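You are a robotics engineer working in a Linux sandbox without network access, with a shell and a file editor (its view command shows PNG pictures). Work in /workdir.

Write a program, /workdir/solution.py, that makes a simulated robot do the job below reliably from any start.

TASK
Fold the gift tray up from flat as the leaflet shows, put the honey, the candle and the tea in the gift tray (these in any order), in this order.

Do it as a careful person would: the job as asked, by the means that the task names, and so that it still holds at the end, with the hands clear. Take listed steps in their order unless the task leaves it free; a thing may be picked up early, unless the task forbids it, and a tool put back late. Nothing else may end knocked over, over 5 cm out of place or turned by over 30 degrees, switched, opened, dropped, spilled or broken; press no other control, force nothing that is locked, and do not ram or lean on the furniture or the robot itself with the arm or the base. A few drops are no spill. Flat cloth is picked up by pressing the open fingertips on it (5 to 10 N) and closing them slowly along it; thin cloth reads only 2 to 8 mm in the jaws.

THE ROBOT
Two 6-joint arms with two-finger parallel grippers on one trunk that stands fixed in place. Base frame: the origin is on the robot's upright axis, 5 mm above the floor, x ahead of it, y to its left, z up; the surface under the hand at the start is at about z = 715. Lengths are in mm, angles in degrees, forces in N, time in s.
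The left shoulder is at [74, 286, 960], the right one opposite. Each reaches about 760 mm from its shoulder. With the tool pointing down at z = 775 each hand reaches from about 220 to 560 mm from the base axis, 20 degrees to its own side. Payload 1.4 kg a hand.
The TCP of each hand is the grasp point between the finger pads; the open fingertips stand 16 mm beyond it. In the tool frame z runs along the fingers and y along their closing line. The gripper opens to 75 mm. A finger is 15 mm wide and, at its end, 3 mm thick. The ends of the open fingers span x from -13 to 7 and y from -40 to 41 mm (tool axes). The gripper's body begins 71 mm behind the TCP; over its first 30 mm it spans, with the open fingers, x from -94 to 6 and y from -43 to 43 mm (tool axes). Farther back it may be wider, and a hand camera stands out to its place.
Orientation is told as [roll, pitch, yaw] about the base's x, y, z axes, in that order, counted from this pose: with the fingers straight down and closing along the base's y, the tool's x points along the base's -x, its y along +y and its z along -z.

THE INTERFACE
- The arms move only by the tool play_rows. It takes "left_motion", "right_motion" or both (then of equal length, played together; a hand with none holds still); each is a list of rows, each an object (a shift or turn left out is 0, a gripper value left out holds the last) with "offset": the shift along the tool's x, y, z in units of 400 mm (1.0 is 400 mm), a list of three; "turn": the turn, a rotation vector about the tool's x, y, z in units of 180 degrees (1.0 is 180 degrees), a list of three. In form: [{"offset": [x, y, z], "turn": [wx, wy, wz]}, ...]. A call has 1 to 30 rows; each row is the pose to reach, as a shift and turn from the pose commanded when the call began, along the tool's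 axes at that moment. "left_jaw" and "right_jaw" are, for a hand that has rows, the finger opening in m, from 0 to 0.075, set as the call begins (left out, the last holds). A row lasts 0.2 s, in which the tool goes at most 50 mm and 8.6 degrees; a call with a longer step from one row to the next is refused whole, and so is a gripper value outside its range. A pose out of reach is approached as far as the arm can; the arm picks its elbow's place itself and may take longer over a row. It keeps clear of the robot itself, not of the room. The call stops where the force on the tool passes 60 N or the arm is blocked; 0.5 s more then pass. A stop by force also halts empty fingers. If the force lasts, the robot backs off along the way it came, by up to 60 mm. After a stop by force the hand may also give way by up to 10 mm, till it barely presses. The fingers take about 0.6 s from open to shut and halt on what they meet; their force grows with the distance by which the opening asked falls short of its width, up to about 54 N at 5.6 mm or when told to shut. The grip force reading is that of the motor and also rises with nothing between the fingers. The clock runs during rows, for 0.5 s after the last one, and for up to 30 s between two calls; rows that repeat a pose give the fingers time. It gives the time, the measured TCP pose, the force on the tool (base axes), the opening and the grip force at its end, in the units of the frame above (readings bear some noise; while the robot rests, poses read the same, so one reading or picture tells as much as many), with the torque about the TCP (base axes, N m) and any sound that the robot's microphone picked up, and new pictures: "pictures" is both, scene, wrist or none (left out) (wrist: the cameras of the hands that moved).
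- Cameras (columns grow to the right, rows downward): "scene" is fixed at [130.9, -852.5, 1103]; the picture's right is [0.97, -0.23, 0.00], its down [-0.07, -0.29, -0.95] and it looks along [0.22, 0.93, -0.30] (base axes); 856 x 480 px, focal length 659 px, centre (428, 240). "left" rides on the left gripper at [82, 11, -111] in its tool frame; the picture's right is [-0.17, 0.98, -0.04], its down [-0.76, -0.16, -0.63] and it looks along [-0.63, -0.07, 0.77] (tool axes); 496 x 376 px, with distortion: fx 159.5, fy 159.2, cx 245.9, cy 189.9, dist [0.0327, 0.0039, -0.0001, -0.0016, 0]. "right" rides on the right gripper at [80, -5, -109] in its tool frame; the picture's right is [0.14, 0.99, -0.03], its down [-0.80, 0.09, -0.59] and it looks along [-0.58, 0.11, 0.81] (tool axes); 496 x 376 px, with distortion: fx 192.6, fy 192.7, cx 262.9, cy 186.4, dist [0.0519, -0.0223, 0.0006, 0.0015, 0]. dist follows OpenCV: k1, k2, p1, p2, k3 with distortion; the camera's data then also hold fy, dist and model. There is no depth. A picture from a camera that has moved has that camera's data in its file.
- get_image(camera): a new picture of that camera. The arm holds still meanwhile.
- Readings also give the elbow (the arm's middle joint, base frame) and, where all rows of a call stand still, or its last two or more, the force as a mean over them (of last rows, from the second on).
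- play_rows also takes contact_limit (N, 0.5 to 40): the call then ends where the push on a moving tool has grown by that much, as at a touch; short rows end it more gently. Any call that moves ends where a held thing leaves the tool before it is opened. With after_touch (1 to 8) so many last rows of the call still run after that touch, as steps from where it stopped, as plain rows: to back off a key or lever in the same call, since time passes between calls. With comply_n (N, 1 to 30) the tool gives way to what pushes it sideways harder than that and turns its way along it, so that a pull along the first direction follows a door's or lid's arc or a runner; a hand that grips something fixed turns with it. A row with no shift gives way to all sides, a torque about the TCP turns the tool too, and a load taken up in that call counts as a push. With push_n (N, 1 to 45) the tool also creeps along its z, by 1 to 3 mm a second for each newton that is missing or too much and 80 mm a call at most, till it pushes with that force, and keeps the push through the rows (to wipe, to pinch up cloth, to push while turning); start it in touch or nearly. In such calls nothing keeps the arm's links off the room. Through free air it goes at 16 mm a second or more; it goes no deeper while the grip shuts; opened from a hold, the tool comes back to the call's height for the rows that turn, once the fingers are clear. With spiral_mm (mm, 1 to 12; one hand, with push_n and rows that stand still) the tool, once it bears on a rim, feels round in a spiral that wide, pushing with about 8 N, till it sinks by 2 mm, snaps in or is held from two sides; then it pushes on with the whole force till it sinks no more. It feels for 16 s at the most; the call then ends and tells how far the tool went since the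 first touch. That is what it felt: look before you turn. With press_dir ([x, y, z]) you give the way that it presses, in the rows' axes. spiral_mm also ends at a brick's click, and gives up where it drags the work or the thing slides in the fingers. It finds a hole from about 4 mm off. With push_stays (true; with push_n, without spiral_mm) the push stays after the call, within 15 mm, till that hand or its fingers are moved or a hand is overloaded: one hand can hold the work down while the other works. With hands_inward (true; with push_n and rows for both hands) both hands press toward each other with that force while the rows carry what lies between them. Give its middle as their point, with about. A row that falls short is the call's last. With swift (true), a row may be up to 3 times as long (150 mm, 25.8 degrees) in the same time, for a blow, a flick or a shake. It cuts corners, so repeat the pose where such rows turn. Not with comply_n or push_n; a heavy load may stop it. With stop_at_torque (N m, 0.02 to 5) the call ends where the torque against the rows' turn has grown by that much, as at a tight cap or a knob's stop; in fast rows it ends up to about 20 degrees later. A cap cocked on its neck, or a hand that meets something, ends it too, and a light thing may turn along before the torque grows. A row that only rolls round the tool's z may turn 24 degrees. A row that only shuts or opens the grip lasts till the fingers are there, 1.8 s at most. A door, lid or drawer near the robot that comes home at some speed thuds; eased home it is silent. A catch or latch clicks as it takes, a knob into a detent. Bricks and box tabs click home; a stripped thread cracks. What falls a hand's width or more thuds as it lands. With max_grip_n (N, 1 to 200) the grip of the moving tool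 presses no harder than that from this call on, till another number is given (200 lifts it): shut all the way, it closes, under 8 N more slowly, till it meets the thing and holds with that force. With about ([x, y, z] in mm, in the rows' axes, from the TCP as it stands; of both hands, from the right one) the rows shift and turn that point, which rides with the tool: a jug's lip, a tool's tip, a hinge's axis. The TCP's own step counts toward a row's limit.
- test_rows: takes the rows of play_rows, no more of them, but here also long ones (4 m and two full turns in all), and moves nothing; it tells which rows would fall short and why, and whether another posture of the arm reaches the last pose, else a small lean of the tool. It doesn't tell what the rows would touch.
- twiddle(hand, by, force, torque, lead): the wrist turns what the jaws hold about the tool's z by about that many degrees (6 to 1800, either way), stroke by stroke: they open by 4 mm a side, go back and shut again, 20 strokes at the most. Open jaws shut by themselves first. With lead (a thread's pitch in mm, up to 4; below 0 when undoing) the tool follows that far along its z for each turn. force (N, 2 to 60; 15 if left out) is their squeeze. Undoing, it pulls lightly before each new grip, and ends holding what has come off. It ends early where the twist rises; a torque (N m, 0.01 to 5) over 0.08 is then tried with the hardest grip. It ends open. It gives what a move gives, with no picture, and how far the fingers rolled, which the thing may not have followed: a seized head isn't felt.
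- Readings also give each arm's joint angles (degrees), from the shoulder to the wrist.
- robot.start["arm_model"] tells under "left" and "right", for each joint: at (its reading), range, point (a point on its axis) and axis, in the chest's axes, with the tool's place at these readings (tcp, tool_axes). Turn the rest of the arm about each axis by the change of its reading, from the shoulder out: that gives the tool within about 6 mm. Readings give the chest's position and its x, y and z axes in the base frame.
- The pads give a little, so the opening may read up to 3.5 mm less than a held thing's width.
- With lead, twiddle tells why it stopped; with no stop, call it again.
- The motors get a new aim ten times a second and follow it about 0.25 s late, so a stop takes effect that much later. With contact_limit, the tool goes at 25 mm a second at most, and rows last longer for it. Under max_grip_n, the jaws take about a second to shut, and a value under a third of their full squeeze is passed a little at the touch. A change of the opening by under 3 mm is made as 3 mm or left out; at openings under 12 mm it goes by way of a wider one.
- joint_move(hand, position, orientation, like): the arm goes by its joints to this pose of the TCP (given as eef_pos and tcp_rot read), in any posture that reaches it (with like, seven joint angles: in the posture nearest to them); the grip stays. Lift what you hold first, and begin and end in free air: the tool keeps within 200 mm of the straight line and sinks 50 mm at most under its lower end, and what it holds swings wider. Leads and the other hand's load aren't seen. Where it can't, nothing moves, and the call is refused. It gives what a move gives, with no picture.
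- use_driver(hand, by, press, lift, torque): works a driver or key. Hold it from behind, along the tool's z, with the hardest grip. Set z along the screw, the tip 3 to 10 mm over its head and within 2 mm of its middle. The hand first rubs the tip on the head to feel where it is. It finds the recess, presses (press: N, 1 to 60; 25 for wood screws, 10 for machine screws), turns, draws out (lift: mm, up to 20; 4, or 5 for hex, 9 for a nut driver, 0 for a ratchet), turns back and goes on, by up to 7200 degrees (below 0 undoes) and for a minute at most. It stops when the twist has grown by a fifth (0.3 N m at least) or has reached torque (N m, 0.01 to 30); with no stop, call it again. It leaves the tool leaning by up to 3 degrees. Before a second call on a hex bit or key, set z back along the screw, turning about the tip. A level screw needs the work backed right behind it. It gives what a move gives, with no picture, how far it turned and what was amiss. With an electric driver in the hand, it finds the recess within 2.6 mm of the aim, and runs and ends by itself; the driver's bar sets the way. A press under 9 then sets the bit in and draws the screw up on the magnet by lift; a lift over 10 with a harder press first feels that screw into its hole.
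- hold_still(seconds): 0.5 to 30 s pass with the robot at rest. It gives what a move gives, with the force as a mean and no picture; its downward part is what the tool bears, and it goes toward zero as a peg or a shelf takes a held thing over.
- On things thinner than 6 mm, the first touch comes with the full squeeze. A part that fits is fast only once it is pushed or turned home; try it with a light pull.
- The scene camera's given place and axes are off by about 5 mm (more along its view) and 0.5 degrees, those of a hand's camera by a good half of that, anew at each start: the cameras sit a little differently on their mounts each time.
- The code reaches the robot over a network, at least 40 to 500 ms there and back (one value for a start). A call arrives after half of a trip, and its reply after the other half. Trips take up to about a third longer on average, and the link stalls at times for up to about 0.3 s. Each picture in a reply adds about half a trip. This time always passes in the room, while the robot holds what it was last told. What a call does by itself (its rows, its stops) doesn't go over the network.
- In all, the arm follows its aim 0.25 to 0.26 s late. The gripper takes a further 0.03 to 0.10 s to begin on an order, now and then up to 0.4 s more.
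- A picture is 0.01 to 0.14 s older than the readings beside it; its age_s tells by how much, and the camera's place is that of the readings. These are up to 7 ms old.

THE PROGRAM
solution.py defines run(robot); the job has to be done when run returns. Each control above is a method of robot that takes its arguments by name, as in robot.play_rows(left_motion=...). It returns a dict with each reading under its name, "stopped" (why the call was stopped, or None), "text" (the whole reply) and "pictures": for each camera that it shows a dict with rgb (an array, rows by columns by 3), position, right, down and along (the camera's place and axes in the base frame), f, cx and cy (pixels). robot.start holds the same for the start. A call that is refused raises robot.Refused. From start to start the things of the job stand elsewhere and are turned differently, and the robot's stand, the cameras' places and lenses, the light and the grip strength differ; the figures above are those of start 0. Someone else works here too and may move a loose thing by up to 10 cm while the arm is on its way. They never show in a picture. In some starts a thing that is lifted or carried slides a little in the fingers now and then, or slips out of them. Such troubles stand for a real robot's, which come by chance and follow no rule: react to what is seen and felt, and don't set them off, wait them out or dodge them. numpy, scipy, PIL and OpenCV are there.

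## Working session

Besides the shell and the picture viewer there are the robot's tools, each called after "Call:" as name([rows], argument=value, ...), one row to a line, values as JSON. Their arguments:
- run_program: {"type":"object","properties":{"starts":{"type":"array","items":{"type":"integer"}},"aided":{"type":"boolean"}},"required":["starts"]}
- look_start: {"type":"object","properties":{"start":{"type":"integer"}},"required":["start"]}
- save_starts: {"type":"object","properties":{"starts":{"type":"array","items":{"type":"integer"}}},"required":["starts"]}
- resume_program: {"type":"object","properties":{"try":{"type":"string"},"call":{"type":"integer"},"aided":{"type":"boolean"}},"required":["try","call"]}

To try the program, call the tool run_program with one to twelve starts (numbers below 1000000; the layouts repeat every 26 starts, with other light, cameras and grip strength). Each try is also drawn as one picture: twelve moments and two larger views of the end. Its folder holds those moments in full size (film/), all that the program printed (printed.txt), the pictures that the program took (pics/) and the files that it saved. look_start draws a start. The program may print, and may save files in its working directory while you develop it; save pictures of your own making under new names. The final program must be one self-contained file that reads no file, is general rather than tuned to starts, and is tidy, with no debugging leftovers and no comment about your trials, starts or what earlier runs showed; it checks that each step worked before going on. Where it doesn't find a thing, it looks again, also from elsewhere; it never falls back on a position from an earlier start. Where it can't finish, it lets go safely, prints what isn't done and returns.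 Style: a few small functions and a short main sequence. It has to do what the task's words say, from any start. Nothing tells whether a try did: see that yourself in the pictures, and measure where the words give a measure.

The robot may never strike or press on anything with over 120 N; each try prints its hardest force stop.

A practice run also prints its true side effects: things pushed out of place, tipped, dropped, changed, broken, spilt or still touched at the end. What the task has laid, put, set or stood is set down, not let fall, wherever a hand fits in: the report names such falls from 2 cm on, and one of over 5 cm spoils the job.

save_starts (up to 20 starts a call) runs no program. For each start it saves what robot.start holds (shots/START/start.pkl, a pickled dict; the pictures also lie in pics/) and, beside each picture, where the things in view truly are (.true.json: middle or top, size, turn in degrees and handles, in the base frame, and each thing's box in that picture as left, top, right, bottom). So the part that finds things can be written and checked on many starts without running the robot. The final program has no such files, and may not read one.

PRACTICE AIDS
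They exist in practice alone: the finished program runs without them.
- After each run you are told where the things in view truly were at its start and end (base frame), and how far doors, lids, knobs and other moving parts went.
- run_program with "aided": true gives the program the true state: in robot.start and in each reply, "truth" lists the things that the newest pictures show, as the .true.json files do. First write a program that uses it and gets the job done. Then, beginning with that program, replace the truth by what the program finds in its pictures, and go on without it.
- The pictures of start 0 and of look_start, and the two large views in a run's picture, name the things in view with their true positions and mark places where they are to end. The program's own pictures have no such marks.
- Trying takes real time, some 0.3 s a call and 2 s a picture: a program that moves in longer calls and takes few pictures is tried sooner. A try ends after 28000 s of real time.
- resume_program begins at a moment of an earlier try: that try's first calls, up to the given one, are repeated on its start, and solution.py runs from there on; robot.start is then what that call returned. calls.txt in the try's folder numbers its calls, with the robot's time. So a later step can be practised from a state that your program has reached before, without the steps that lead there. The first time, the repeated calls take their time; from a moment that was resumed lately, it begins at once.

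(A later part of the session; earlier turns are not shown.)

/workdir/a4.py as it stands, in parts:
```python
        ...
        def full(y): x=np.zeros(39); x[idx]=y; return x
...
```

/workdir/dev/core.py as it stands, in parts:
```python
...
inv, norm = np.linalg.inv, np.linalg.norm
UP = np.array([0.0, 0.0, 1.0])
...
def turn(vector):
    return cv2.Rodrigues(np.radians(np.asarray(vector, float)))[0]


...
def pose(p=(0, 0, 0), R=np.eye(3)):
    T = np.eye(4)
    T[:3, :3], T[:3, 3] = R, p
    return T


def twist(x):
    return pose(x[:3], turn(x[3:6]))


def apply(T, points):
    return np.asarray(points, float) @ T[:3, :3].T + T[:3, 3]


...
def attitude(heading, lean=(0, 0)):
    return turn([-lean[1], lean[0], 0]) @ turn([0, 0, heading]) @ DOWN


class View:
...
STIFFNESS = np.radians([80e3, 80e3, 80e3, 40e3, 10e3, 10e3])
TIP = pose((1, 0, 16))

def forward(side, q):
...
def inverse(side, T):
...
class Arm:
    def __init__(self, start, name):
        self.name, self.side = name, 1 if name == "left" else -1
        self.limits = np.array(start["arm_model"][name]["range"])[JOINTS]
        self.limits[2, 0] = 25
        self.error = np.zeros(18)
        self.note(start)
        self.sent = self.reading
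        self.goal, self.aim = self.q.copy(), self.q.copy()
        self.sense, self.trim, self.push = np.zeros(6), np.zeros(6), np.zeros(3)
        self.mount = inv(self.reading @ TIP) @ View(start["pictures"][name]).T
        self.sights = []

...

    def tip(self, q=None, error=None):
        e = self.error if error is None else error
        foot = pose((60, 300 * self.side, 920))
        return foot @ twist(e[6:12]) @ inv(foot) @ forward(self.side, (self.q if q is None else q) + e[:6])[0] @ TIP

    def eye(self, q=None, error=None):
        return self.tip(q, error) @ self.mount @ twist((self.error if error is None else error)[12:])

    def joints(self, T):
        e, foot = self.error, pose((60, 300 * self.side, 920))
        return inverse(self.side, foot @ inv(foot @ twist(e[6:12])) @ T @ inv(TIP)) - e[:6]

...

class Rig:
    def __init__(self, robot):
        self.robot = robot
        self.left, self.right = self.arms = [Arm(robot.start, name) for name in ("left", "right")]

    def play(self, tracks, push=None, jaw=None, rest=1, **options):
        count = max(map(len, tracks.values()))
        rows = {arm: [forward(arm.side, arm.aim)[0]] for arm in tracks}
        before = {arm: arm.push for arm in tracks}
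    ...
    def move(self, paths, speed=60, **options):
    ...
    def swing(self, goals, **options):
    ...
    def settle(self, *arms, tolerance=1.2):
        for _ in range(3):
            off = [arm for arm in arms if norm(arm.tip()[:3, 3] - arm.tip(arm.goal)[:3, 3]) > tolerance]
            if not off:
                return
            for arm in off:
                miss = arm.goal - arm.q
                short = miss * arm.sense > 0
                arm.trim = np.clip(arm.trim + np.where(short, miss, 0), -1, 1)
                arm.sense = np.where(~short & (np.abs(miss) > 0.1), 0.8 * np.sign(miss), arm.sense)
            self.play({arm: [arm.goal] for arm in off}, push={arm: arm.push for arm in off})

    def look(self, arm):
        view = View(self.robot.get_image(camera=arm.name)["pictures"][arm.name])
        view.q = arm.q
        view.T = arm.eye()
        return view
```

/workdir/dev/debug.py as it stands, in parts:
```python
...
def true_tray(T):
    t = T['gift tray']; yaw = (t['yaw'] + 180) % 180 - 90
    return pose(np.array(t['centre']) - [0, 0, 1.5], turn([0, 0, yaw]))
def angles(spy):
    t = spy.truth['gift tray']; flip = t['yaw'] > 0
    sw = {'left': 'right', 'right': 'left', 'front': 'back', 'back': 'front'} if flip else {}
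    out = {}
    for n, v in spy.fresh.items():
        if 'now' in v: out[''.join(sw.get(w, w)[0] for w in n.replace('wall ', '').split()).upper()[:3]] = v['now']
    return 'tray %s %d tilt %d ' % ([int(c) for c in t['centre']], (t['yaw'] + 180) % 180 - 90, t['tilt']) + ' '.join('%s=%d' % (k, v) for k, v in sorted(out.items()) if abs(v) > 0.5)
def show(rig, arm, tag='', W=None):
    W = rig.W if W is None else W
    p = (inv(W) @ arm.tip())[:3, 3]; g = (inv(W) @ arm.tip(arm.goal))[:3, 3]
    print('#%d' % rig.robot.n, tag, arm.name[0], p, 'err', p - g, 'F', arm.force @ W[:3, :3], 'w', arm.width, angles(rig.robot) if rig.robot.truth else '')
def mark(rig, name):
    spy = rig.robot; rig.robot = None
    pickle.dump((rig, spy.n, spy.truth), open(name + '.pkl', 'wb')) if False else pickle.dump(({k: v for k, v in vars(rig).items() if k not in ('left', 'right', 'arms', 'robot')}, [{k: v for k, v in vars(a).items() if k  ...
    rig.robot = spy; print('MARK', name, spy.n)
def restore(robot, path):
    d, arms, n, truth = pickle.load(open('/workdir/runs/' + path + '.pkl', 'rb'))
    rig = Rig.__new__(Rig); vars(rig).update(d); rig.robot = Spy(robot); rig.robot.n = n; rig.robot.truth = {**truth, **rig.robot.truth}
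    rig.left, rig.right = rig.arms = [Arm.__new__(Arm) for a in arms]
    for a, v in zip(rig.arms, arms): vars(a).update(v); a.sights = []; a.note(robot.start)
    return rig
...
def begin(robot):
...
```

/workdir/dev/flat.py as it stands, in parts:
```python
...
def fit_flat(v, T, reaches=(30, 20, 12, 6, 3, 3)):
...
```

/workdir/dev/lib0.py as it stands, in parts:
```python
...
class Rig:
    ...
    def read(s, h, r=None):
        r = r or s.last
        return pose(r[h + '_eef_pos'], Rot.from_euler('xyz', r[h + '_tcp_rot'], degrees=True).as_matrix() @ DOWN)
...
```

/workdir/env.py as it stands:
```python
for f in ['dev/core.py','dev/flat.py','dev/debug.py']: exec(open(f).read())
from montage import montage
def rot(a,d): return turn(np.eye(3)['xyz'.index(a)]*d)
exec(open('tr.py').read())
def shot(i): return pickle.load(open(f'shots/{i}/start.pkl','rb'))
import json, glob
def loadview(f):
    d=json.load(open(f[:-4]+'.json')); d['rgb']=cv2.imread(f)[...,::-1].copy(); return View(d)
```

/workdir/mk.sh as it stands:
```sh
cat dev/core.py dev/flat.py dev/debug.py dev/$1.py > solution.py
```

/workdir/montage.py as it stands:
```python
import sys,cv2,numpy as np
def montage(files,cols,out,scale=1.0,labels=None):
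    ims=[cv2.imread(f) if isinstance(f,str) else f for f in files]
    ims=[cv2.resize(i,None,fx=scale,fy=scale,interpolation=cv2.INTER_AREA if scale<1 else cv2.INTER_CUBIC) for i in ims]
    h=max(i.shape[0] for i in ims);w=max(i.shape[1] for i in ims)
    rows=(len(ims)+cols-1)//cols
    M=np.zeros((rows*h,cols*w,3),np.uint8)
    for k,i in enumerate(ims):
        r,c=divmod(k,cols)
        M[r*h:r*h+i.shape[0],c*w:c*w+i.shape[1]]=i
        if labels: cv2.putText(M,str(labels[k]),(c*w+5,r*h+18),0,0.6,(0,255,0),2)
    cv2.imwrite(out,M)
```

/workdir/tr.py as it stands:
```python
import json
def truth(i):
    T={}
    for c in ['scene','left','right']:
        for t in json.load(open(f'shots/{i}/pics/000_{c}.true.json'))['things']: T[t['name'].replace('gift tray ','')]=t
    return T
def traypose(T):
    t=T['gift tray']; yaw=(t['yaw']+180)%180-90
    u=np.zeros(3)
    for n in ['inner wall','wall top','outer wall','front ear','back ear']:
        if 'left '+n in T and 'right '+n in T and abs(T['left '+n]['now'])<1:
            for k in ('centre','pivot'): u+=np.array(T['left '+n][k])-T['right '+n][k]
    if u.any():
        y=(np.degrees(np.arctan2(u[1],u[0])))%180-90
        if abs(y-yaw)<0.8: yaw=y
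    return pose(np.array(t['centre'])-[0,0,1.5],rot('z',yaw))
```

```bash
cd /workdir && cat > dev/e11.py <<'EOF'
def over(rig, arm, t1, wait=0, f=5, r=40, verbose=False):
    W = rig.W = true_tray(rig.robot.truth); t0 = rig.robot.truth['back wall']['now']
    Hf = W @ pose((66.5, -45, 0), turn([0, 0, 180])); A = attitude(-90, (-10, 15))
    at = lambda t, z=0, x=0: Hf @ pose(turn([0, t, 0]) @ [-r, 0, -4] + [x, 0, 1.5 + z], A)
    F = lambda t, f: {arm: Hf[:3, :3] @ turn([0, t, 0]) @ [0, 0, f]}
    rig.swing({arm: at(t0, 50, -30)}, jaw={arm: 0}, max_grip_n=20)
    rig.move({arm: [at(t0, 0, -30), at(t0)]})
    for t in np.linspace(t0, t1, 6)[1:]:
        rig.move({arm: [at(t)]}, push=F(t, f), speed=40)
        if verbose or t == t1: show(rig, arm, int(t))
    if wait: rig.robot.hold_still(seconds=wait); show(rig, arm, 'waited')
    rig.move({arm: [at(t) for t in np.linspace(t1, t0, 6)] + [at(t0, 0, -30), at(t0, 50, -30)]}); show(rig, arm, 'off')

def run(robot):
    rig = restore(robot, '019_start25/held'); L, R = rig.arms
    rig.look(R)
    over(rig, R, 130, verbose=True)
    over(rig, R, 130, 30)
    over(rig, R, 155, f=7)
    over(rig, R, 178, f=10, verbose=True)
    rig.robot.hold_still(seconds=30); show(rig, R, 'waited')
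    rig.look(R)
    mark(rig, 'end')
EOF
sh mk.sh e11
```

```text
(no output)
```

Call:
resume_program(try="019_start25", call=144, aided=true)

```text
start 25: the program ran to its end; ended at 360 s after 36 calls; force stops 0; side effects: gift is still touched; picture: runs/020_start25/film.png
truly, at the start (base frame, mm): gift tray middle [416.0, -82.0, 717.0], turned -97.0 degrees; honey middle [543.0, 363.0, 746.0], turned 72.0 degrees; gift tray inside top [420.0, -82.0, 718.0], turned -97.0 degrees; candle middle [591.0, -423.0, 749.0], turned -9.0 degrees; tea middle [265.0, -357.0, 752.0], turned -104.0 degrees; gift tray right front ear middle [309.0, -199.0, 717.0], turned to 0.0 degrees (shut 90.0, open 0.0); gift tray left front ear middle [340.0, 58.0, 717.0], turned to 0.0 degrees (shut 90.0, open 0.0); gift tray right inner wall middle [393.0, -269.0, 717.0], turned to 0.0 degrees (shut 90.0, open 0.0); gift tray right wall top middle [396.0, -240.0, 717.0], turned to 0.0 degrees (shut 90.0, open 0.0); gift tray right outer wall middle [400.0, -211.0, 717.0], turned to 0.0 degrees (shut 90.0, open 0.0); gift tray front wall middle [323.0, -70.0, 717.0], turned to 0.0 degrees (shut 90.0, open 0.0); gift tray left outer wall middle [431.0, 47.0, 717.0], turned to 0.0 degrees (shut 90.0, open 0.0); gift tray left wall top middle [435.0, 77.0, 717.0], turned to 0.0 degrees (shut 90.0, open 0.0); gift tray left inner wall middle [438.0, 106.0, 717.0], turned to 0.0 degrees (shut 90.0, open 0.0); gift tray right back ear middle [491.0, -221.0, 717.0], turned to 0.0 degrees (shut 90.0, open 0.0); gift tray back wall middle [508.0, -93.0, 717.0], turned to 0.0 degrees (shut 90.0, open 0.0)
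truly, at the end (base frame, mm): gift tray middle [353.0, -124.0, 717.0], turned -100.0 degrees; honey middle [543.0, 363.0, 746.0], turned 72.0 degrees; gift tray inside top [357.0, -124.0, 718.0], turned -100.0 degrees; candle middle [591.0, -423.0, 749.0], turned -9.0 degrees; tea middle [265.0, -357.0, 752.0], turned -104.0 degrees; gift tray left outer wall middle [375.0, 4.0, 717.0], turned to 0.0 degrees (shut 90.0, open 0.0); gift tray left front ear middle [296.0, 17.0, 738.0], turned to 0.0 degrees (shut 90.0, open 0.0); gift tray left wall top middle [380.0, 34.0, 717.0], turned to -0.0 degrees (shut 90.0, open 0.0); gift tray left inner wall middle [384.0, 63.0, 717.0], turned to 0.0 degrees (shut 90.0, open 0.0); gift tray back wall middle [421.0, -135.0, 743.0], turned to 85.9 degrees (shut 90.0, open 0.0); gift tray left back ear middle [452.0, -11.0, 741.0], turned to -21.6 degrees (shut 90.0, open 0.0); gift tray front wall middle [274.0, -111.0, 740.0], turned to 59.1 degrees (shut 90.0, open 0.0); gift tray right back ear middle [410.0, -263.0, 741.0], turned to -21.6 degrees (shut 90.0, open 0.0); gift tray right outer wall middle [332.0, -252.0, 717.0], turned to 0.0 degrees (shut 90.0, open 0.0); gift tray right wall top middle [327.0, -281.0, 717.0], turned to -0.0 degrees (shut 90.0, open 0.0); gift tray right inner wall middle [322.0, -310.0, 717.0], turned to -0.0 degrees (shut 90.0, open 0.0)
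truly, parts that move: gift tray right front ear turns from 90 (shut) to 0 (open) degrees: 0 at the start, 0 to 0 on the way, 0 at the end; gift tray left front ear turns from 90 (shut) to 0 (open) degrees: 0 at the start, 0 to 0 on the way, 0 at the end; gift tray right inner wall turns from 90 (shut) to 0 (open) degrees: 0 at the start, 0 to 0 on the way, -0 at the end; gift tray right wall top turns from 90 (shut) to 0 (open) degrees: 0 at the start, 0 to 0 on the way, -0 at the end; gift tray right outer wall turns from 90 (shut) to 0 (open) degrees: 0 at the start, 0 to 0 on the way, 0 at the end; gift tray front wall turns from 90 (shut) to 0 (open) degrees: 0 at the start, 0 to 59.2 on the way, 59.1 at the end; gift tray left outer wall turns from 90 (shut) to 0 (open) degrees: 0 at the start, 0 to 0 on the way, 0 at the end; gift tray left wall top turns from 90 (shut) to 0 (open) degrees: 0 at the start, 0 to 0 on the way, -0 at the end
#148 78 r [ 74.8 -42.8  37. ] err [-3.5  2.2 -3. ] F [6.3 0.1 0.5] w 0.0 tray [360, -118, 717] -4 tilt 0 BW=84 FW=59
#149 91 r [ 67.7 -42.7  37.2] err [-1.8  2.3 -4.4] F [ 5.6  0.2 -0.3] w 0.0 tray [360, -118, 717] -4 tilt 0 BW=92 FW=59
#150 104 r [ 59.8 -43.2  36.2] err [-0.7  1.8 -5. ] F [ 6.  -0.3  0.9] w 0.0 tray [359, -118, 717] -4 tilt 0 BW=103 FW=59
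#151 117 r [ 52.2 -43.3  34.1] err [ 0.4  1.7 -4.8] F [ 5.7 -1.5  0.8] w 0.0 tray [359, -118, 717] -5 tilt 0 BW=114 FW=59
#152 130 r [ 45.9 -43.2  30.4] err [ 2.1  1.8 -4.3] F [ 6.  -1.   1.4] w 0.0 tray [359, -119, 717] -5 tilt 0 BW=124 FW=59
#153 off r [115.7 -47.   85.1] err [-0.9 -2.  -1.2] F [-0.5 -0.5 -1.7] w 0.0 tray [359, -119, 717] -5 tilt 0 BW=68 FW=59
#160 130 r [ 45.9 -44.1  30.6] err [ 2.1  0.9 -4.1] F [ 5.8 -1.5  1.5] w 0.0 tray [359, -119, 717] -5 tilt 0 BW=125 FW=59
#161 waited r [ 45.9 -44.1  30.6] err [ 2.1  0.9 -4.1] F [ 5.8 -1.5  1.5] w 0.0 tray [359, -120, 717] -5 tilt 0 BW=125 FW=59
#162 off r [113.7 -46.7  85.8] err [-1.3 -1.7 -1.4] F [-0.4 -1.1 -2.2] w 0.0 tray [359, -120, 717] -6 tilt 0 BW=73 FW=59
#169 155 r [ 34.9 -45.4  22.5] err [ 3.  -0.4  0.5] F [ 4.8 -1.1 11.1] w 0.0 tray [357, -121, 717] -7 tilt 0 BW=140 FW=59 LBE=-11 RBE=-11
#170 off r [109.5 -47.2  86.6] err [-1.9 -2.2 -2.2] F [-1.   0.7 -1.9] w 0.0 tray [357, -121, 717] -7 tilt 0 BW=79 FW=59
#173 99 r [ 40.6 -45.4  30. ] err [-23.3  -0.4 -11.6] F [4.9 0.3 0.8] w 0.0 tray [355, -122, 717] -8 tilt 0 BW=129 FW=59
#174 119 r [ 32.2 -46.9  27.2] err [-18.3  -1.9 -11.2] F [ 6.6 -1.2  2.2] w 0.0 tray [352, -123, 717] -10 tilt 0 BW=135 FW=59 LBE=-2 RBE=-2
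#175 138 r [ 30.1 -47.   25.1] err [-8.9 -2.  -5.8] F [ 6.5 -1.2  6.6] w 0.0 tray [352, -123, 717] -10 tilt 0 BW=138 FW=59 LBE=-7 RBE=-7
#176 158 r [ 27.9 -46.9  20.1] err [-2.9 -1.9  0.2] F [ 3.  -0.7 13.9] w 0.0 tray [352, -123, 717] -10 tilt 0 BW=145 FW=59 LBE=-23 RBE=-23
#177 178 r [ 27.2 -47.   17. ] err [ 0.5 -2.  10.1] F [ 2.2 -1.4 19.3] w 0.0 tray [352, -123, 717] -10 tilt 0 BW=149 FW=59 LBE=-37 RBE=-37
#178 off r [107.  -47.3  89.8] err [-0.5 -2.3 -0.4] F [-0.3 -0.9 -0.8] w 0.0 tray [352, -123, 717] -10 tilt 0 BW=85 FW=59 LBE=-21 RBE=-21
#179 waited r [107.  -47.3  89.8] err [-0.5 -2.3 -0.4] F [-0.3 -0.9 -0.8] w 0.0 tray [353, -124, 717] -10 tilt 0 BW=85 FW=59 LBE=-21 RBE=-21
MARK end 180
```

```bash
cd /workdir && cat > dev/e12.py <<'EOF'
def run(robot):
    rig = restore(robot, '015_start25/cal'); L, R = rig.arms; W = rig.W
    data = []
    for p, h, lean in (((-10, 235), 0, (0, 0)), ((90, 190), -40, (-15, 25))):
        H = {a: W @ pose((p[0], p[1] * a.side, 0), attitude(h * a.side, (lean[0], lean[1] * a.side))) for a in rig.arms}
        rig.swing({a: pose((0, 0, 60)) @ H[a] for a in H}, jaw={L: 0, R: 0}, max_grip_n=20)
        rig.move({a: [pose((0, 0, 8)) @ H[a]] for a in H}); rig.settle(L, R)
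        def note(F, pic):
            for a in rig.arms:
                data.append((a.name, p, F, a.q, a.aim, a.force, rig.reply[a.name + '_torque'], vars(rig.look(a)) if pic else None))
        note(None, True)
        rig.move({a: [H[a]] for a in H}, speed=25)
        for k, F in enumerate([(0, 0, -5), (0, 0, -10), (0, 0, -20), (0, 0, -30), (9, 0, -30), (-9, 0, -30), (0, 9, -30), (0, -9, -30), (0, 0, -30), (0, 0, -20), (0, 0, -10)]):
            rig.play({a: [a.goal] for a in H}, push={a: F for a in H}, rest=3); note(F, k in (1, 3, 4, 5, 6, 7))
        rig.move({a: [pose((0, 0, 60)) @ H[a]] for a in H})
    pickle.dump(data, open('press.pkl', 'wb'))
EOF
sh mk.sh e12
```

```text
(no output)
```

Call:
resume_program(try="015_start25", call=21, aided=true)

```text
start 25: the program ran to its end; ended at 95 s after 64 calls; force stops 0; side effects: none; picture: runs/021_start25/film.png
truly, at the start (base frame, mm): gift tray middle [416.0, -82.0, 717.0], turned -97.0 degrees; honey middle [543.0, 363.0, 746.0], turned 72.0 degrees; gift tray inside top [420.0, -82.0, 718.0], turned -97.0 degrees; candle middle [591.0, -423.0, 749.0], turned -9.0 degrees; tea middle [265.0, -357.0, 752.0], turned -104.0 degrees; gift tray right front ear middle [309.0, -199.0, 717.0], turned to 0.0 degrees (shut 90.0, open 0.0); gift tray left front ear middle [340.0, 58.0, 717.0], turned to 0.0 degrees (shut 90.0, open 0.0); gift tray right inner wall middle [393.0, -269.0, 717.0], turned to 0.0 degrees (shut 90.0, open 0.0); gift tray right wall top middle [396.0, -240.0, 717.0], turned to 0.0 degrees (shut 90.0, open 0.0); gift tray right outer wall middle [400.0, -211.0, 717.0], turned to 0.0 degrees (shut 90.0, open 0.0); gift tray front wall middle [323.0,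 -70.0, 717.0], turned to 0.0 degrees (shut 90.0, open 0.0); gift tray left outer wall middle [431.0, 47.0, 717.0], turned to 0.0 degrees (shut 90.0, open 0.0); gift tray left wall top middle [435.0, 77.0, 717.0], turned to 0.0 degrees (shut 90.0, open 0.0); gift tray left inner wall middle [438.0, 106.0, 717.0], turned to 0.0 degrees (shut 90.0, open 0.0); gift tray right back ear middle [491.0, -221.0, 717.0], turned to 0.0 degrees (shut 90.0, open 0.0); gift tray back wall middle [508.0, -93.0, 717.0], turned to 0.0 degrees (shut 90.0, open 0.0)
truly, at the end (base frame, mm): gift tray middle [416.0, -82.0, 717.0], turned -97.0 degrees; honey middle [543.0, 363.0, 746.0], turned 72.0 degrees; gift tray inside top [420.0, -82.0, 718.0], turned -97.0 degrees; candle middle [591.0, -423.0, 749.0], turned -9.0 degrees; tea middle [265.0, -357.0, 752.0], turned -104.0 degrees; gift tray right back ear middle [491.0, -221.0, 717.0], turned to 0.0 degrees (shut 90.0, open 0.0); gift tray left back ear middle [522.0, 36.0, 717.0], turned to 0.0 degrees (shut 90.0, open 0.0); gift tray right inner wall middle [393.0, -269.0, 717.0], turned to 0.0 degrees (shut 90.0, open 0.0); gift tray left inner wall middle [438.0, 106.0, 717.0], turned to 0.0 degrees (shut 90.0, open 0.0); gift tray right wall top middle [396.0, -240.0, 717.0], turned to 0.0 degrees (shut 90.0, open 0.0); gift tray left wall top middle [435.0, 77.0, 717.0], turned to 0.0 degrees (shut 90.0, open 0.0); gift tray right outer wall middle [400.0, -211.0, 717.0], turned to 0.0 degrees (shut 90.0, open 0.0); gift tray left outer wall middle [431.0, 47.0, 717.0], turned to 0.0 degrees (shut 90.0, open 0.0); gift tray right front ear middle [309.0, -199.0, 717.0], turned to 0.0 degrees (shut 90.0, open 0.0); gift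 tray left front ear middle [340.0, 58.0, 717.0], turned to 0.0 degrees (shut 90.0, open 0.0); gift tray back wall middle [508.0, -93.0, 717.0], turned to 0.0 degrees (shut 90.0, open 0.0)
truly, parts that move: gift tray right front ear turns from 90 (shut) to 0 (open) degrees: 0 at the start, 0 to 0 on the way, 0 at the end; gift tray left front ear turns from 90 (shut) to 0 (open) degrees: 0 at the start, 0 to 0 on the way, 0 at the end; gift tray right inner wall turns from 90 (shut) to 0 (open) degrees: 0 at the start, 0 to 0 on the way, 0 at the end; gift tray right wall top turns from 90 (shut) to 0 (open) degrees: 0 at the start, 0 to 0 on the way, 0 at the end; gift tray right outer wall turns from 90 (shut) to 0 (open) degrees: 0 at the start, 0 to 0 on the way, 0 at the end; gift tray front wall turns from 90 (shut) to 0 (open) degrees: 0 at the start, 0 to 0 on the way, 0 at the end; gift tray left outer wall turns from 90 (shut) to 0 (open) degrees: 0 at the start, 0 to 0 on the way, 0 at the end; gift tray left wall top turns from 90 (shut) to 0 (open) degrees: 0 at the start, 0 to 0 on the way, 0 at the end
```

```bash
cd /workdir && cat > b3.py <<'EOF'
exec(open('env.py').read())
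np.set_printoptions(precision=2)
d, arms, n, tr = pickle.load(open('runs/015_start25/cal.pkl','rb')); W=d['W']
data=pickle.load(open('runs/021_start25/press.pkl','rb')); s=shot(25)
for a in arms:
    arm=Arm(s,a['name']); arm.error=a['error']; print(a['name'])
    for name,p,F,q,aim,force,tq,pic in data:
        if name!=a['name'] or pic is None: continue
        v=View.__new__(View); vars(v).update(pic)
        if F is None: T0=inv(arm.eye(q))@W
        elif F[2]==-10: T0=inv(arm.eye(q))@W
        T,sg=fit_flat(v,T0,(12,6,3,3)); T0=T; tip=W@inv(T)@inv(arm.mount@twist(arm.error[12:]))
        _,axes,points=forward(arm.side,q); J=np.cross(axes,arm.tip(q)[:3,3]-points)
        print(F, len(sg[0]), 'tip',np.round((inv(W)@tip)[:3,3],1),'dq',arm.joints(tip)-q,'tau',(aim-q)*STIFFNESS/1000, 'F',force)
EOF
python3 b3.py
```

```text
left
None 106 tip [ -9.8 234.6   6.2] dq [-0.11 -0.14  0.52 -0.53 -0.35 -0.15] tau [-0.44 -1.71 -0.93 -0.35  0.11 -0.07] F [ 0.6 -0.7 -2. ]
(0, 0, -10) 100 tip [ -9.7 235.   -4.4] dq [-0.09 -0.34  0.46 -0.62 -0.49 -0.12] tau [-0.34  4.89  1.65 -0.71  0.22 -0.08] F [ 0.1 -0.6  9.5]
(0, 0, -30) 100 tip [ -9.8 235.1  -4.3] dq [-0.1  -0.63  0.14 -0.58 -0.61 -0.01] tau [-0.37 11.58  5.38 -2.24  0.48 -0.08] F [ 0.1 -0.9 27.2]
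(9, 0, -30) 100 tip [ -9.8 235.   -4.4] dq [-0.02 -0.63  0.67 -0.55 -0.67 -0.06] tau [-1.57  9.01  3.8  -4.86  1.01 -0.11] F [-2.7 -0.9 25.4]
(-9, 0, -30) 100 tip [ -9.7 235.   -4.4] dq [-0.42 -1.24  0.18 -1.   -0.42 -0.03] tau [ 0.5  12.89  8.47 -0.22 -0.01 -0.04] F [ 7.4 -0.1 30.9]
(0, 9, -30) 100 tip [ -9.7 235.1  -4.4] dq [ 0.11 -0.96  0.22 -0.64 -1.11  0.07] tau [-3.49 12.02  6.28 -1.33  1.93 -0.47] F [-1.7 -9.6 27.5]
(0, -9, -30) 100 tip [ -9.7 235.   -4.4] dq [-0.58 -0.59  0.58 -0.79  0.09 -0.22] tau [ 2.35 10.8   5.05 -3.23 -0.93  0.3 ] F [ 1.8  6.4 27.3]
None 134 tip [ 92.  188.6   7.8] dq [ 0.02  0.48 -0.91  0.79 -0.14 -0.18] tau [-0.55 -2.15  0.37 -0.12 -0.14 -0.08] F [ 3.5 -1.4 -1.1]
(0, 0, -10) 133 tip [ 90.8 188.7  -0.4] dq [-0.    0.16 -0.8   0.49 -0.63 -0.12] tau [-0.38  6.52  2.38  0.33  0.36 -0.15] F [-3.   0.7 12.5]
(0, 0, -30) 134 tip [ 90.8 188.8  -0.5] dq [-0.04 -0.86 -0.87  0.15 -1.06  0.1 ] tau [-0.37 14.87  7.2   1.02  1.3  -0.3 ] F [-2.   2.2 31.6]
(9, 0, -30) 134 tip [ 90.8 188.7  -0.5] dq [ 0.15 -0.66 -0.48  0.4  -1.1   0.06] tau [-1.93 12.8   5.15 -1.32  1.9  -0.6 ] F [-9.4 -1.6 29.7]
(-9, 0, -30) 134 tip [ 90.6 189.1  -0.3] dq [-0.35 -0.91 -0.95 -0.24 -0.94  0.11] tau [ 1.38 16.97  9.96  3.08  0.83 -0.02] F [ 0.4  3.8 36.8]
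(0, 9, -30) 134 tip [ 90.9 188.7  -0.5] dq [ 0.28 -0.81 -1.06  0.33 -1.46  0.19] tau [-3.68 15.64  7.46  2.2   2.84 -0.6 ] F [-6.  -6.8 34.7]
(0, -9, -30) 134 tip [ 90.8 188.8  -0.4] dq [-0.53 -0.69 -1.04  0.35 -0.45 -0.01] tau [ 3.61 13.92  6.87  0.07  0.11 -0.09] F [-4.7 10.4 31.5]
right
None 101 tip [ -11.  -236.4    5.3] dq [-0.22  0.42 -0.41 -0.13 -0.17 -0.18] tau [-0.29 -1.68  0.27  0.49 -0.08 -0.08] F [ 2.1  1.2 -1.4]
(0, 0, -10) 90 tip [ -11.8 -236.4   -4.5] dq [-0.23  0.03 -0.36 -0.03 -0.14 -0.08] tau [-0.36  3.58  1.09 -0.12 -0.03 -0.08] F [ 1.2 -0.2  7.8]
(0, 0, -30) 90 tip [ -11.8 -236.4   -4.5] dq [-0.19 -0.42 -0.55  0.17 -0.29 -0.06] tau [-0.32  8.73  3.77 -0.89  0.06 -0.09] F [ 1.7 -0.1 25.3]
(9, 0, -30) 91 tip [ -11.8 -236.3   -4.4] dq [-0.23 -0.27 -0.12  0.04 -0.15 -0.15] tau [-0.22  6.31  1.17 -3.77 -0.01 -0.04] F [-1.8  1.1 18.2]
(-9, 0, -30) 90 tip [ -11.8 -236.3   -4.6] dq [-0.02 -1.19 -0.62 -0.28 -0.41 -0.01] tau [-0.22  9.67  7.9   0.99  0.14 -0.13] F [ 7.1  0.2 28.9]
(0, 9, -30) 91 tip [ -11.8 -236.3   -4.5] dq [-0.64 -0.4  -0.61  0.07  0.29 -0.36] tau [ 2.01  8.45  4.7  -1.26 -1.45  0.28] F [ 1.8 -7.4 25.7]
(0, -9, -30) 91 tip [ -11.8 -236.3   -4.4] dq [ 0.19 -0.36 -0.61  0.26 -0.82  0.06] tau [-2.63  8.13  4.39 -1.54  1.61 -0.46] F [ 2.2  8.1 25.1]
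None 132 tip [  92.4 -188.4    7.5] dq [ 0.19  0.59 -0.94  0.58 -0.25 -0.07] tau [-0.3  -1.39 -0.94 -0.43  0.09  0.09] F [-1.4  0.8 -0.8]
(0, 0, -10) 130 tip [  93.  -188.6   -0.9] dq [ 0.15  0.13 -0.95  0.69 -0.69 -0.06] tau [-0.37  5.04  2.22  0.26  0.5  -0.03] F [-0.6 -0.4 11.4]
(0, 0, -30) 130 tip [  93.1 -188.4   -1.1] dq [ 0.24 -1.04 -1.17  0.66 -0.99  0.11] tau [-0.24 11.51  5.91  1.48  1.47 -0.16] F [-3.3 -0.7 30.3]
(9, 0, -30) 130 tip [  93.1 -188.5   -1.1] dq [ 0.22 -0.35 -0.81  0.82 -1.    0.07] tau [-0.42 10.03  3.34 -1.19  1.49 -0.4 ] F [-6.  -0.2 27.4]
(-9, 0, -30) 128 tip [  93.3 -188.5   -1. ] dq [ 0.02 -1.24 -1.2   0.26 -1.05  0.02] tau [-0.27 13.95  8.23  4.54  1.43 -0.12] F [ 0.5 -1.5 35.2]
(0, 9, -30) 128 tip [  93.1 -188.8   -0.8] dq [-0.38 -1.04 -1.23  0.7  -0.31 -0.11] tau [ 2.91 12.13  5.07  2.49  0.01 -0.05] F [-3.2 -8.  30.2]
(0, -9, -30) 128 tip [  93.3 -188.5   -1.1] dq [ 0.56 -1.06 -0.99  0.63 -1.32  0.34] tau [-3.49 11.3   5.72  1.44  2.99 -0.63] F [-3.1  7.6 30.1]
```

```bash
cd /workdir && cat > b4.py <<'EOF'
exec(open('env.py').read())
Q=[(120,0),(120,100),(118.3,100),(115.3,138),(102,163.4),(64,163.4),(61.5,215.4),(0,215.4)]
Q=np.array(Q,float); O=np.vstack([Q,Q[::-1]*[-1,1],Q*[-1,-1],Q[::-1]*[1,-1]])
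ims=[]
for i in range(26):
    T=truth(i); W=traypose(T); k=0.27
    im=np.full((int(900*k),int(1200*k),3),255,np.uint8)
    px=lambda P:np.int32((np.array([600,900])-np.array(P)[...,1::-1])*k)
    cv2.fillPoly(im,[px(np.array([(0,-425),(172,-425),(172,425),(0,425)]))],(200,200,200))
    cv2.fillPoly(im,[px(apply(W,np.c_[O,O[:,0]*0]))],(90,90,255))
    for s in (1,-1): cv2.circle(im,tuple(px((60,300*s)).tolist()),int(500*k),(220,200,200),1)
    for n,c in (('honey',(0,140,255)),('candle',(0,200,200)),('tea',(0,160,0)),('leaflet',(0,0,0))):
        if n not in T: continue
        t=T[n]; B=pose(t['centre'],rot('z',t['yaw'])); a,b=np.array(t['size'][:2])/2
        if n in('honey','candle'): cv2.circle(im,tuple(px(t['centre']).tolist()),int(a*k),c,-1)
        else: cv2.polylines(im,[px(apply(B,[(a,b,0),(-a,b,0),(-a,-b,0),(a,-b,0)]))],True,c,2)
    cv2.rectangle(im,(0,0),im.shape[1::-1],(0,0,0),1); ims.append(im)
montage(ims,6,'m1.png',labels=list(range(26)))
print(set(n for i in range(26) for n in truth(i)))
EOF
python3 b4.py
```

```text
{'right outer wall', 'left wall top', 'left outer wall', 'tea', 'leaflet', 'candle', 'right inner wall', 'right wall top', 'left inner wall', 'gift tray', 'honey', 'back wall', 'right front ear', 'right back ear', 'inside', 'front wall', 'left front ear', 'left back ear'}
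```

View /workdir/m1.png

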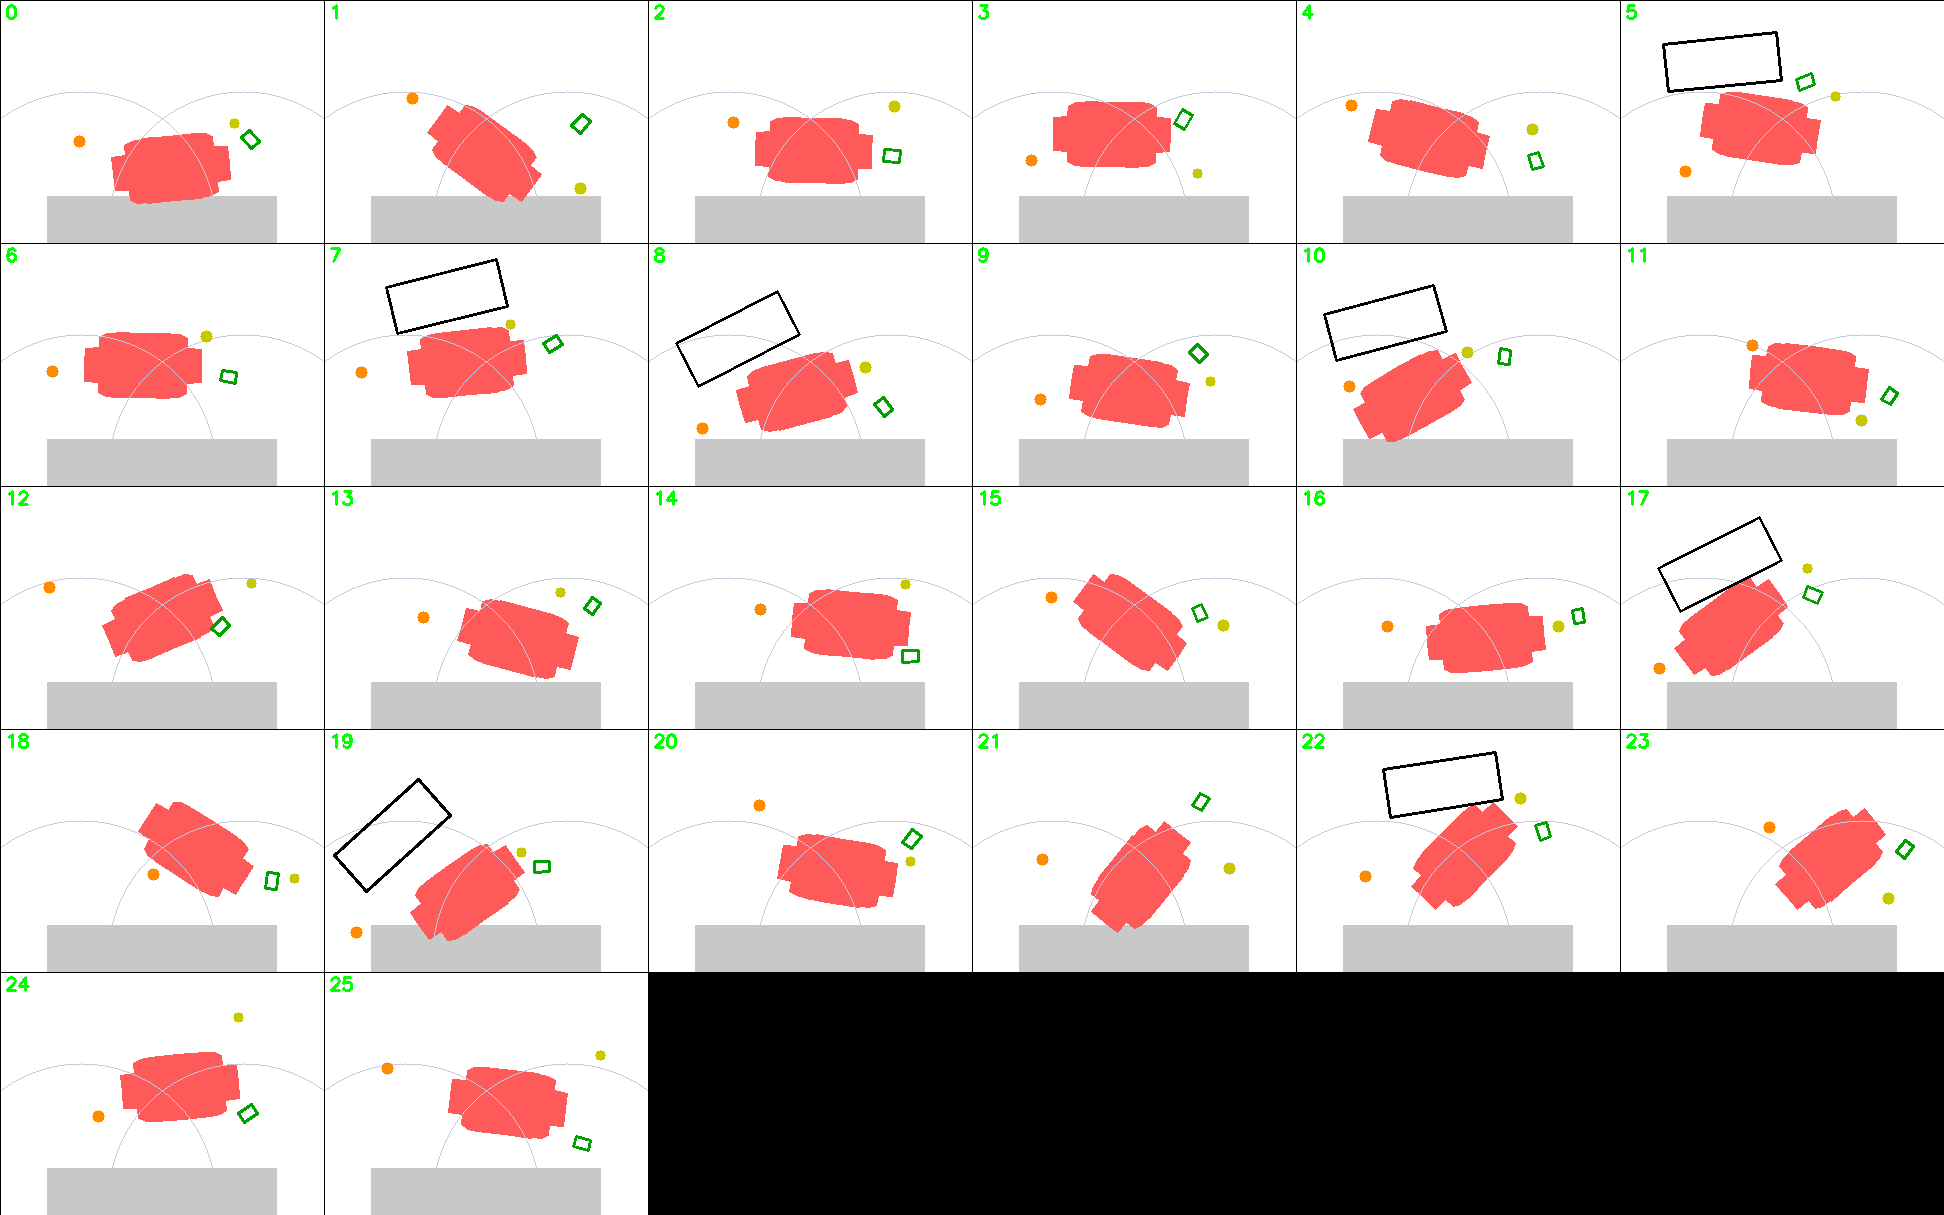

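```bash
cd /workdir && python3 - <<'EOF'
s=open('dev/core.py').read()
s=s.replace("TIP = pose((1, 0, 16))","FLEX = np.array([0.12, 0.11, 0.09, 0.1, 0.37, 0.45]) / 1000\nTIP = pose((1, 0, 16))")
a=s.index("    def tip(self"); b=s.index("class Rig")
s=s[:a]+'''    def torque(self, q, force, point=TIP):
        T, axes, points = forward(self.side, q)
        return np.cross(axes, (T @ point)[:3, 3] - points) @ force

    def offset(self, q, error):
        return error[:6] + FLEX * self.torque(q, -15 * UP, pose((-35, 0, -130)))

    def place(self, q, error=None):
        e = self.error if error is None else error
        foot = pose((60, 300 * self.side, 920))
        return foot @ twist(e[6:12]) @ inv(foot) @ forward(self.side, q + self.offset(q, e))[0] @ TIP

    def tip(self, q=None, error=None):
        return self.place(self.q - FLEX * self.torque(self.q, self.push) if q is None else q, error)

    def eye(self, q=None, error=None):
        return self.tip(q, error) @ self.mount @ twist((self.error if error is None else error)[12:])

    def joints(self, T):
        e, foot = self.error, pose((60, 300 * self.side, 920))
        q = inverse(self.side, foot @ inv(foot @ twist(e[6:12])) @ T @ inv(TIP))
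        return q - self.offset(q - e[:6], e)

    def margin(self, q):
        return min((q - self.limits[:, 0]).min(), (self.limits[:, 1] - q).min())

    def command(self, q, push):
        torque = self.torque(q, push)
        motor = q + FLEX * torque
        self.sense = np.clip(self.sense + (motor - self.motor) / 0.1, -1, 1)
        self.goal, self.push, self.motor = q, push, motor
        points = forward(self.side, q)[2]
        friction = np.array([0.4, norm((points[4] - points[1])[:2]) / 300, 0.8, 0.7, 0.62, 0.62])
        return motor + self.sense * friction + self.trim + torque / STIFFNESS


'''+s[b:]
s=s.replace("self.goal, self.aim = self.q.copy(), self.q.copy()","self.goal = self.aim = self.motor = self.q")
s=s.replace("miss = arm.goal - arm.q","miss = arm.motor - arm.q")
open('dev/core.py','w').write(s)
EOF
cat > dev/model.py <<'EOF'
def strip(length, near, far):
    return [(0, near), (-length, far), (-length, -far), (0, -near)]
def crease(angle, distance, z=0):
    return pose(R=turn([0, 0, angle])) @ pose((-distance, 0, z))
EAR = np.array([(0, 51.8), (-38, 48.8), (-63.4, 35.5), (-63.4, 7.5), (-59, 3.5), (0, 2)])
PANELS = {"front wall": (None, crease(0, 66.5, 1.5), strip(53.5, 100, 100)),
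          "back wall": (None, crease(180, 66.5, 1.5), strip(53.5, 100, 100))}
for name, side in (("left", 1), ("right", -1)):
    PANELS[name + " front ear"] = ("front wall", crease(-90 * side, 100), (EAR * (1, -side))[::-side])
    PANELS[name + " back ear"] = ("back wall", crease(90 * side, 100), (EAR * (1, side))[::side])
    PANELS[name + " outer wall"] = (None, crease(-90 * side, 103.3, 1.5), strip(53, 67.5, 67.5))
    PANELS[name + " wall top"] = (name + " outer wall", crease(0, 53), strip(6.9, 64, 64))
    PANELS[name + " inner wall"] = (name + " wall top", crease(0, 6.9), strip(52.2, 64, 61.5))
class Tray:
    def __init__(self, T, angles=None):
        self.T, self.angles = T, dict(angles or dict.fromkeys(PANELS, 0.0))
    def hinge(self, name):
        return self.frame(PANELS[name][0]) @ PANELS[name][1]
    def frame(self, name):
        return self.T if name is None else self.hinge(name) @ pose(R=turn([0, self.angles[name], 0]))
def true_state(rig):
    T = rig.robot.truth; flip = T['gift tray']['yaw'] > 0
    sw = {'left': 'right', 'right': 'left', 'front': 'back', 'back': 'front'} if flip else {}
    rig.W = true_tray(T)
    return Tray(rig.W, {n: T.get(' '.join(sw.get(w, w) for w in n.split()), {'now': 0})['now'] for n in PANELS})
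EOF
cat > dev/p1.py <<'EOF'
def press(rig, arm, H, P=30, jaw=0, high=90):
    rig.swing({arm: pose((0, 0, high)) @ H}, jaw={arm: jaw}, max_grip_n=20)
    rig.move({arm: [pose((0, 0, 10)) @ H]}); rig.settle(arm); rig.move({arm: [pose((0, 0, -2)) @ H]}, speed=25)
    rig.play({arm: [arm.goal]}, push={arm: (0, 0, -P)}, rest=2); show(rig, arm, 'press')
def lift(rig, arm, h=90):
    rig.play({arm: [arm.goal]}, rest=1); rig.move({arm: [pose((0, 0, h)) @ arm.tip(arm.goal)]})
def pinch_roll(rig, arm, name, y, heading, P=35, G=12, roll=28, L=53.5, d=None):
    tray = true_state(rig); t0 = tray.angles[name]; Hf = tray.hinge(name) @ pose((0, y, 0))
    if 'top' in name: t0 += tray.angles[name.replace('wall top', 'inner wall')]
    A = lambda a: attitude(heading, (a, 0))
    c, s = L * np.cos(np.radians(t0)), L * np.sin(np.radians(t0))
    d = min(20, 70 - c)
    def width(a):
        a = np.radians(a); k = np.clip((s + d * np.sin(a)) / L, 0, 1)
        return L * np.sqrt(1 - k * k) + d * np.cos(a)
    at = lambda a, w, z=-2: Hf @ pose((d, 0, 1.5 + z), turn([0, a, 0])) @ pose((-w / 2, 0, 0), A(0))
    a0 = -2.5 if t0 < 5 else 0
    press(rig, arm, at(a0, 75, 0), P, 75, 70)
    push = {arm: (0, 0, -P)}
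    rig.move({arm: [at(a0, width(0))]}, push=push, jaw={arm: 0}, max_grip_n=G, rest=4); show(rig, arm, 'grip %s' % rig.reply[arm.name + '_gripper_force'])
    rig.move({arm: [at(a, width(a)) for a in np.linspace(0, roll, 6)]}, push=push); show(rig, arm, 'roll %s' % rig.reply[arm.name + '_gripper_force'])
    rig.play({arm: [arm.goal]}, push={arm: (0, 0, -3)}, jaw={arm: 75}, rest=2)
    rig.move({arm: [at(roll / 2, 60, 70)]}); rig.look(arm); show(rig, arm, 'off')
def push_wall(rig, arm, name, y, A, t1=140, f=4.5, wait=15):
    tray = true_state(rig); t0 = tray.angles[name]; Hf = tray.hinge(name) @ pose((0, y, 0))
    s = min(53.5 * np.sin(np.radians(t0)) - 3, 16)
    def at(t, out=0, z=0):
        p = turn([0, t, 0]) @ [-53.5, 0, 0] + [-6, 0, -s] if t < 90 else turn([0, t, 0]) @ [-53.5 + 14, 0, -5]
        return Hf @ pose(p + [-out, 0, z], A)
    F = lambda t: {arm: Hf[:3, :3] @ turn([0, max(t, 90), 0]) @ [0, 0, f]}
    rig.swing({arm: at(t0, 12, 70)}, jaw={arm: 0}, max_grip_n=20)
    rig.move({arm: [at(t0, 12), at(t0)]}); show(rig, arm, 'at')
    for t in np.linspace(t0, t1, 7)[1:]:
        rig.move({arm: [at(t)]}, push=F(t), speed=40); show(rig, arm, int(t))
    rig.robot.hold_still(seconds=wait)
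    rig.move({arm: [at(115), at(90), at(70), at(70, 10, 50)]}); rig.look(arm); show(rig, arm, 'off')
EOF
cat > dev/e13.py <<'EOF'
def run(robot):
    rig = begin(robot); L, R = rig.arms; W = rig.W
    print(L.error, R.error)
    rig.swing({L: W @ pose((-30, 280, 150), attitude(-20))}); rig.look(L)
    mark(rig, 'cal')
    G = pose((-20, -20, 3), attitude(0))
    press(rig, R, W @ G, 10, 75)
    goal = pose((370, -10, W[2, 3] - 2))
    rig.move({R: [goal @ G]}, push={R: (0, 0, -10)}); show(rig, R, 'dragged'); lift(rig, R); rig.look(R)
    for name, y, heading in (('back wall', 45, -90), ('front wall', -45, 90)):
        for k in range(3):
            if true_state(rig).angles[name] < 18: pinch_roll(rig, R, name, y, heading)
    mark(rig, 'raised')
    rig.swing({R: rig.W @ pose((0, -90, 90), attitude(90, (0, -15)))})
    true_state(rig); press(rig, L, rig.W @ pose((0, 80, 3), attitude(-90, (0, 28))))
    push_wall(rig, R, 'back wall', 45, attitude(-90, (-10, 15)))
    push_wall(rig, R, 'front wall', -45, attitude(90, (0, -15)))
    mark(rig, 'walls')
EOF
echo 'cat dev/core.py dev/flat.py dev/debug.py dev/model.py dev/p1.py dev/$1.py > solution.py' > mk.sh; sh mk.sh e13
```

```text
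(no output)
```

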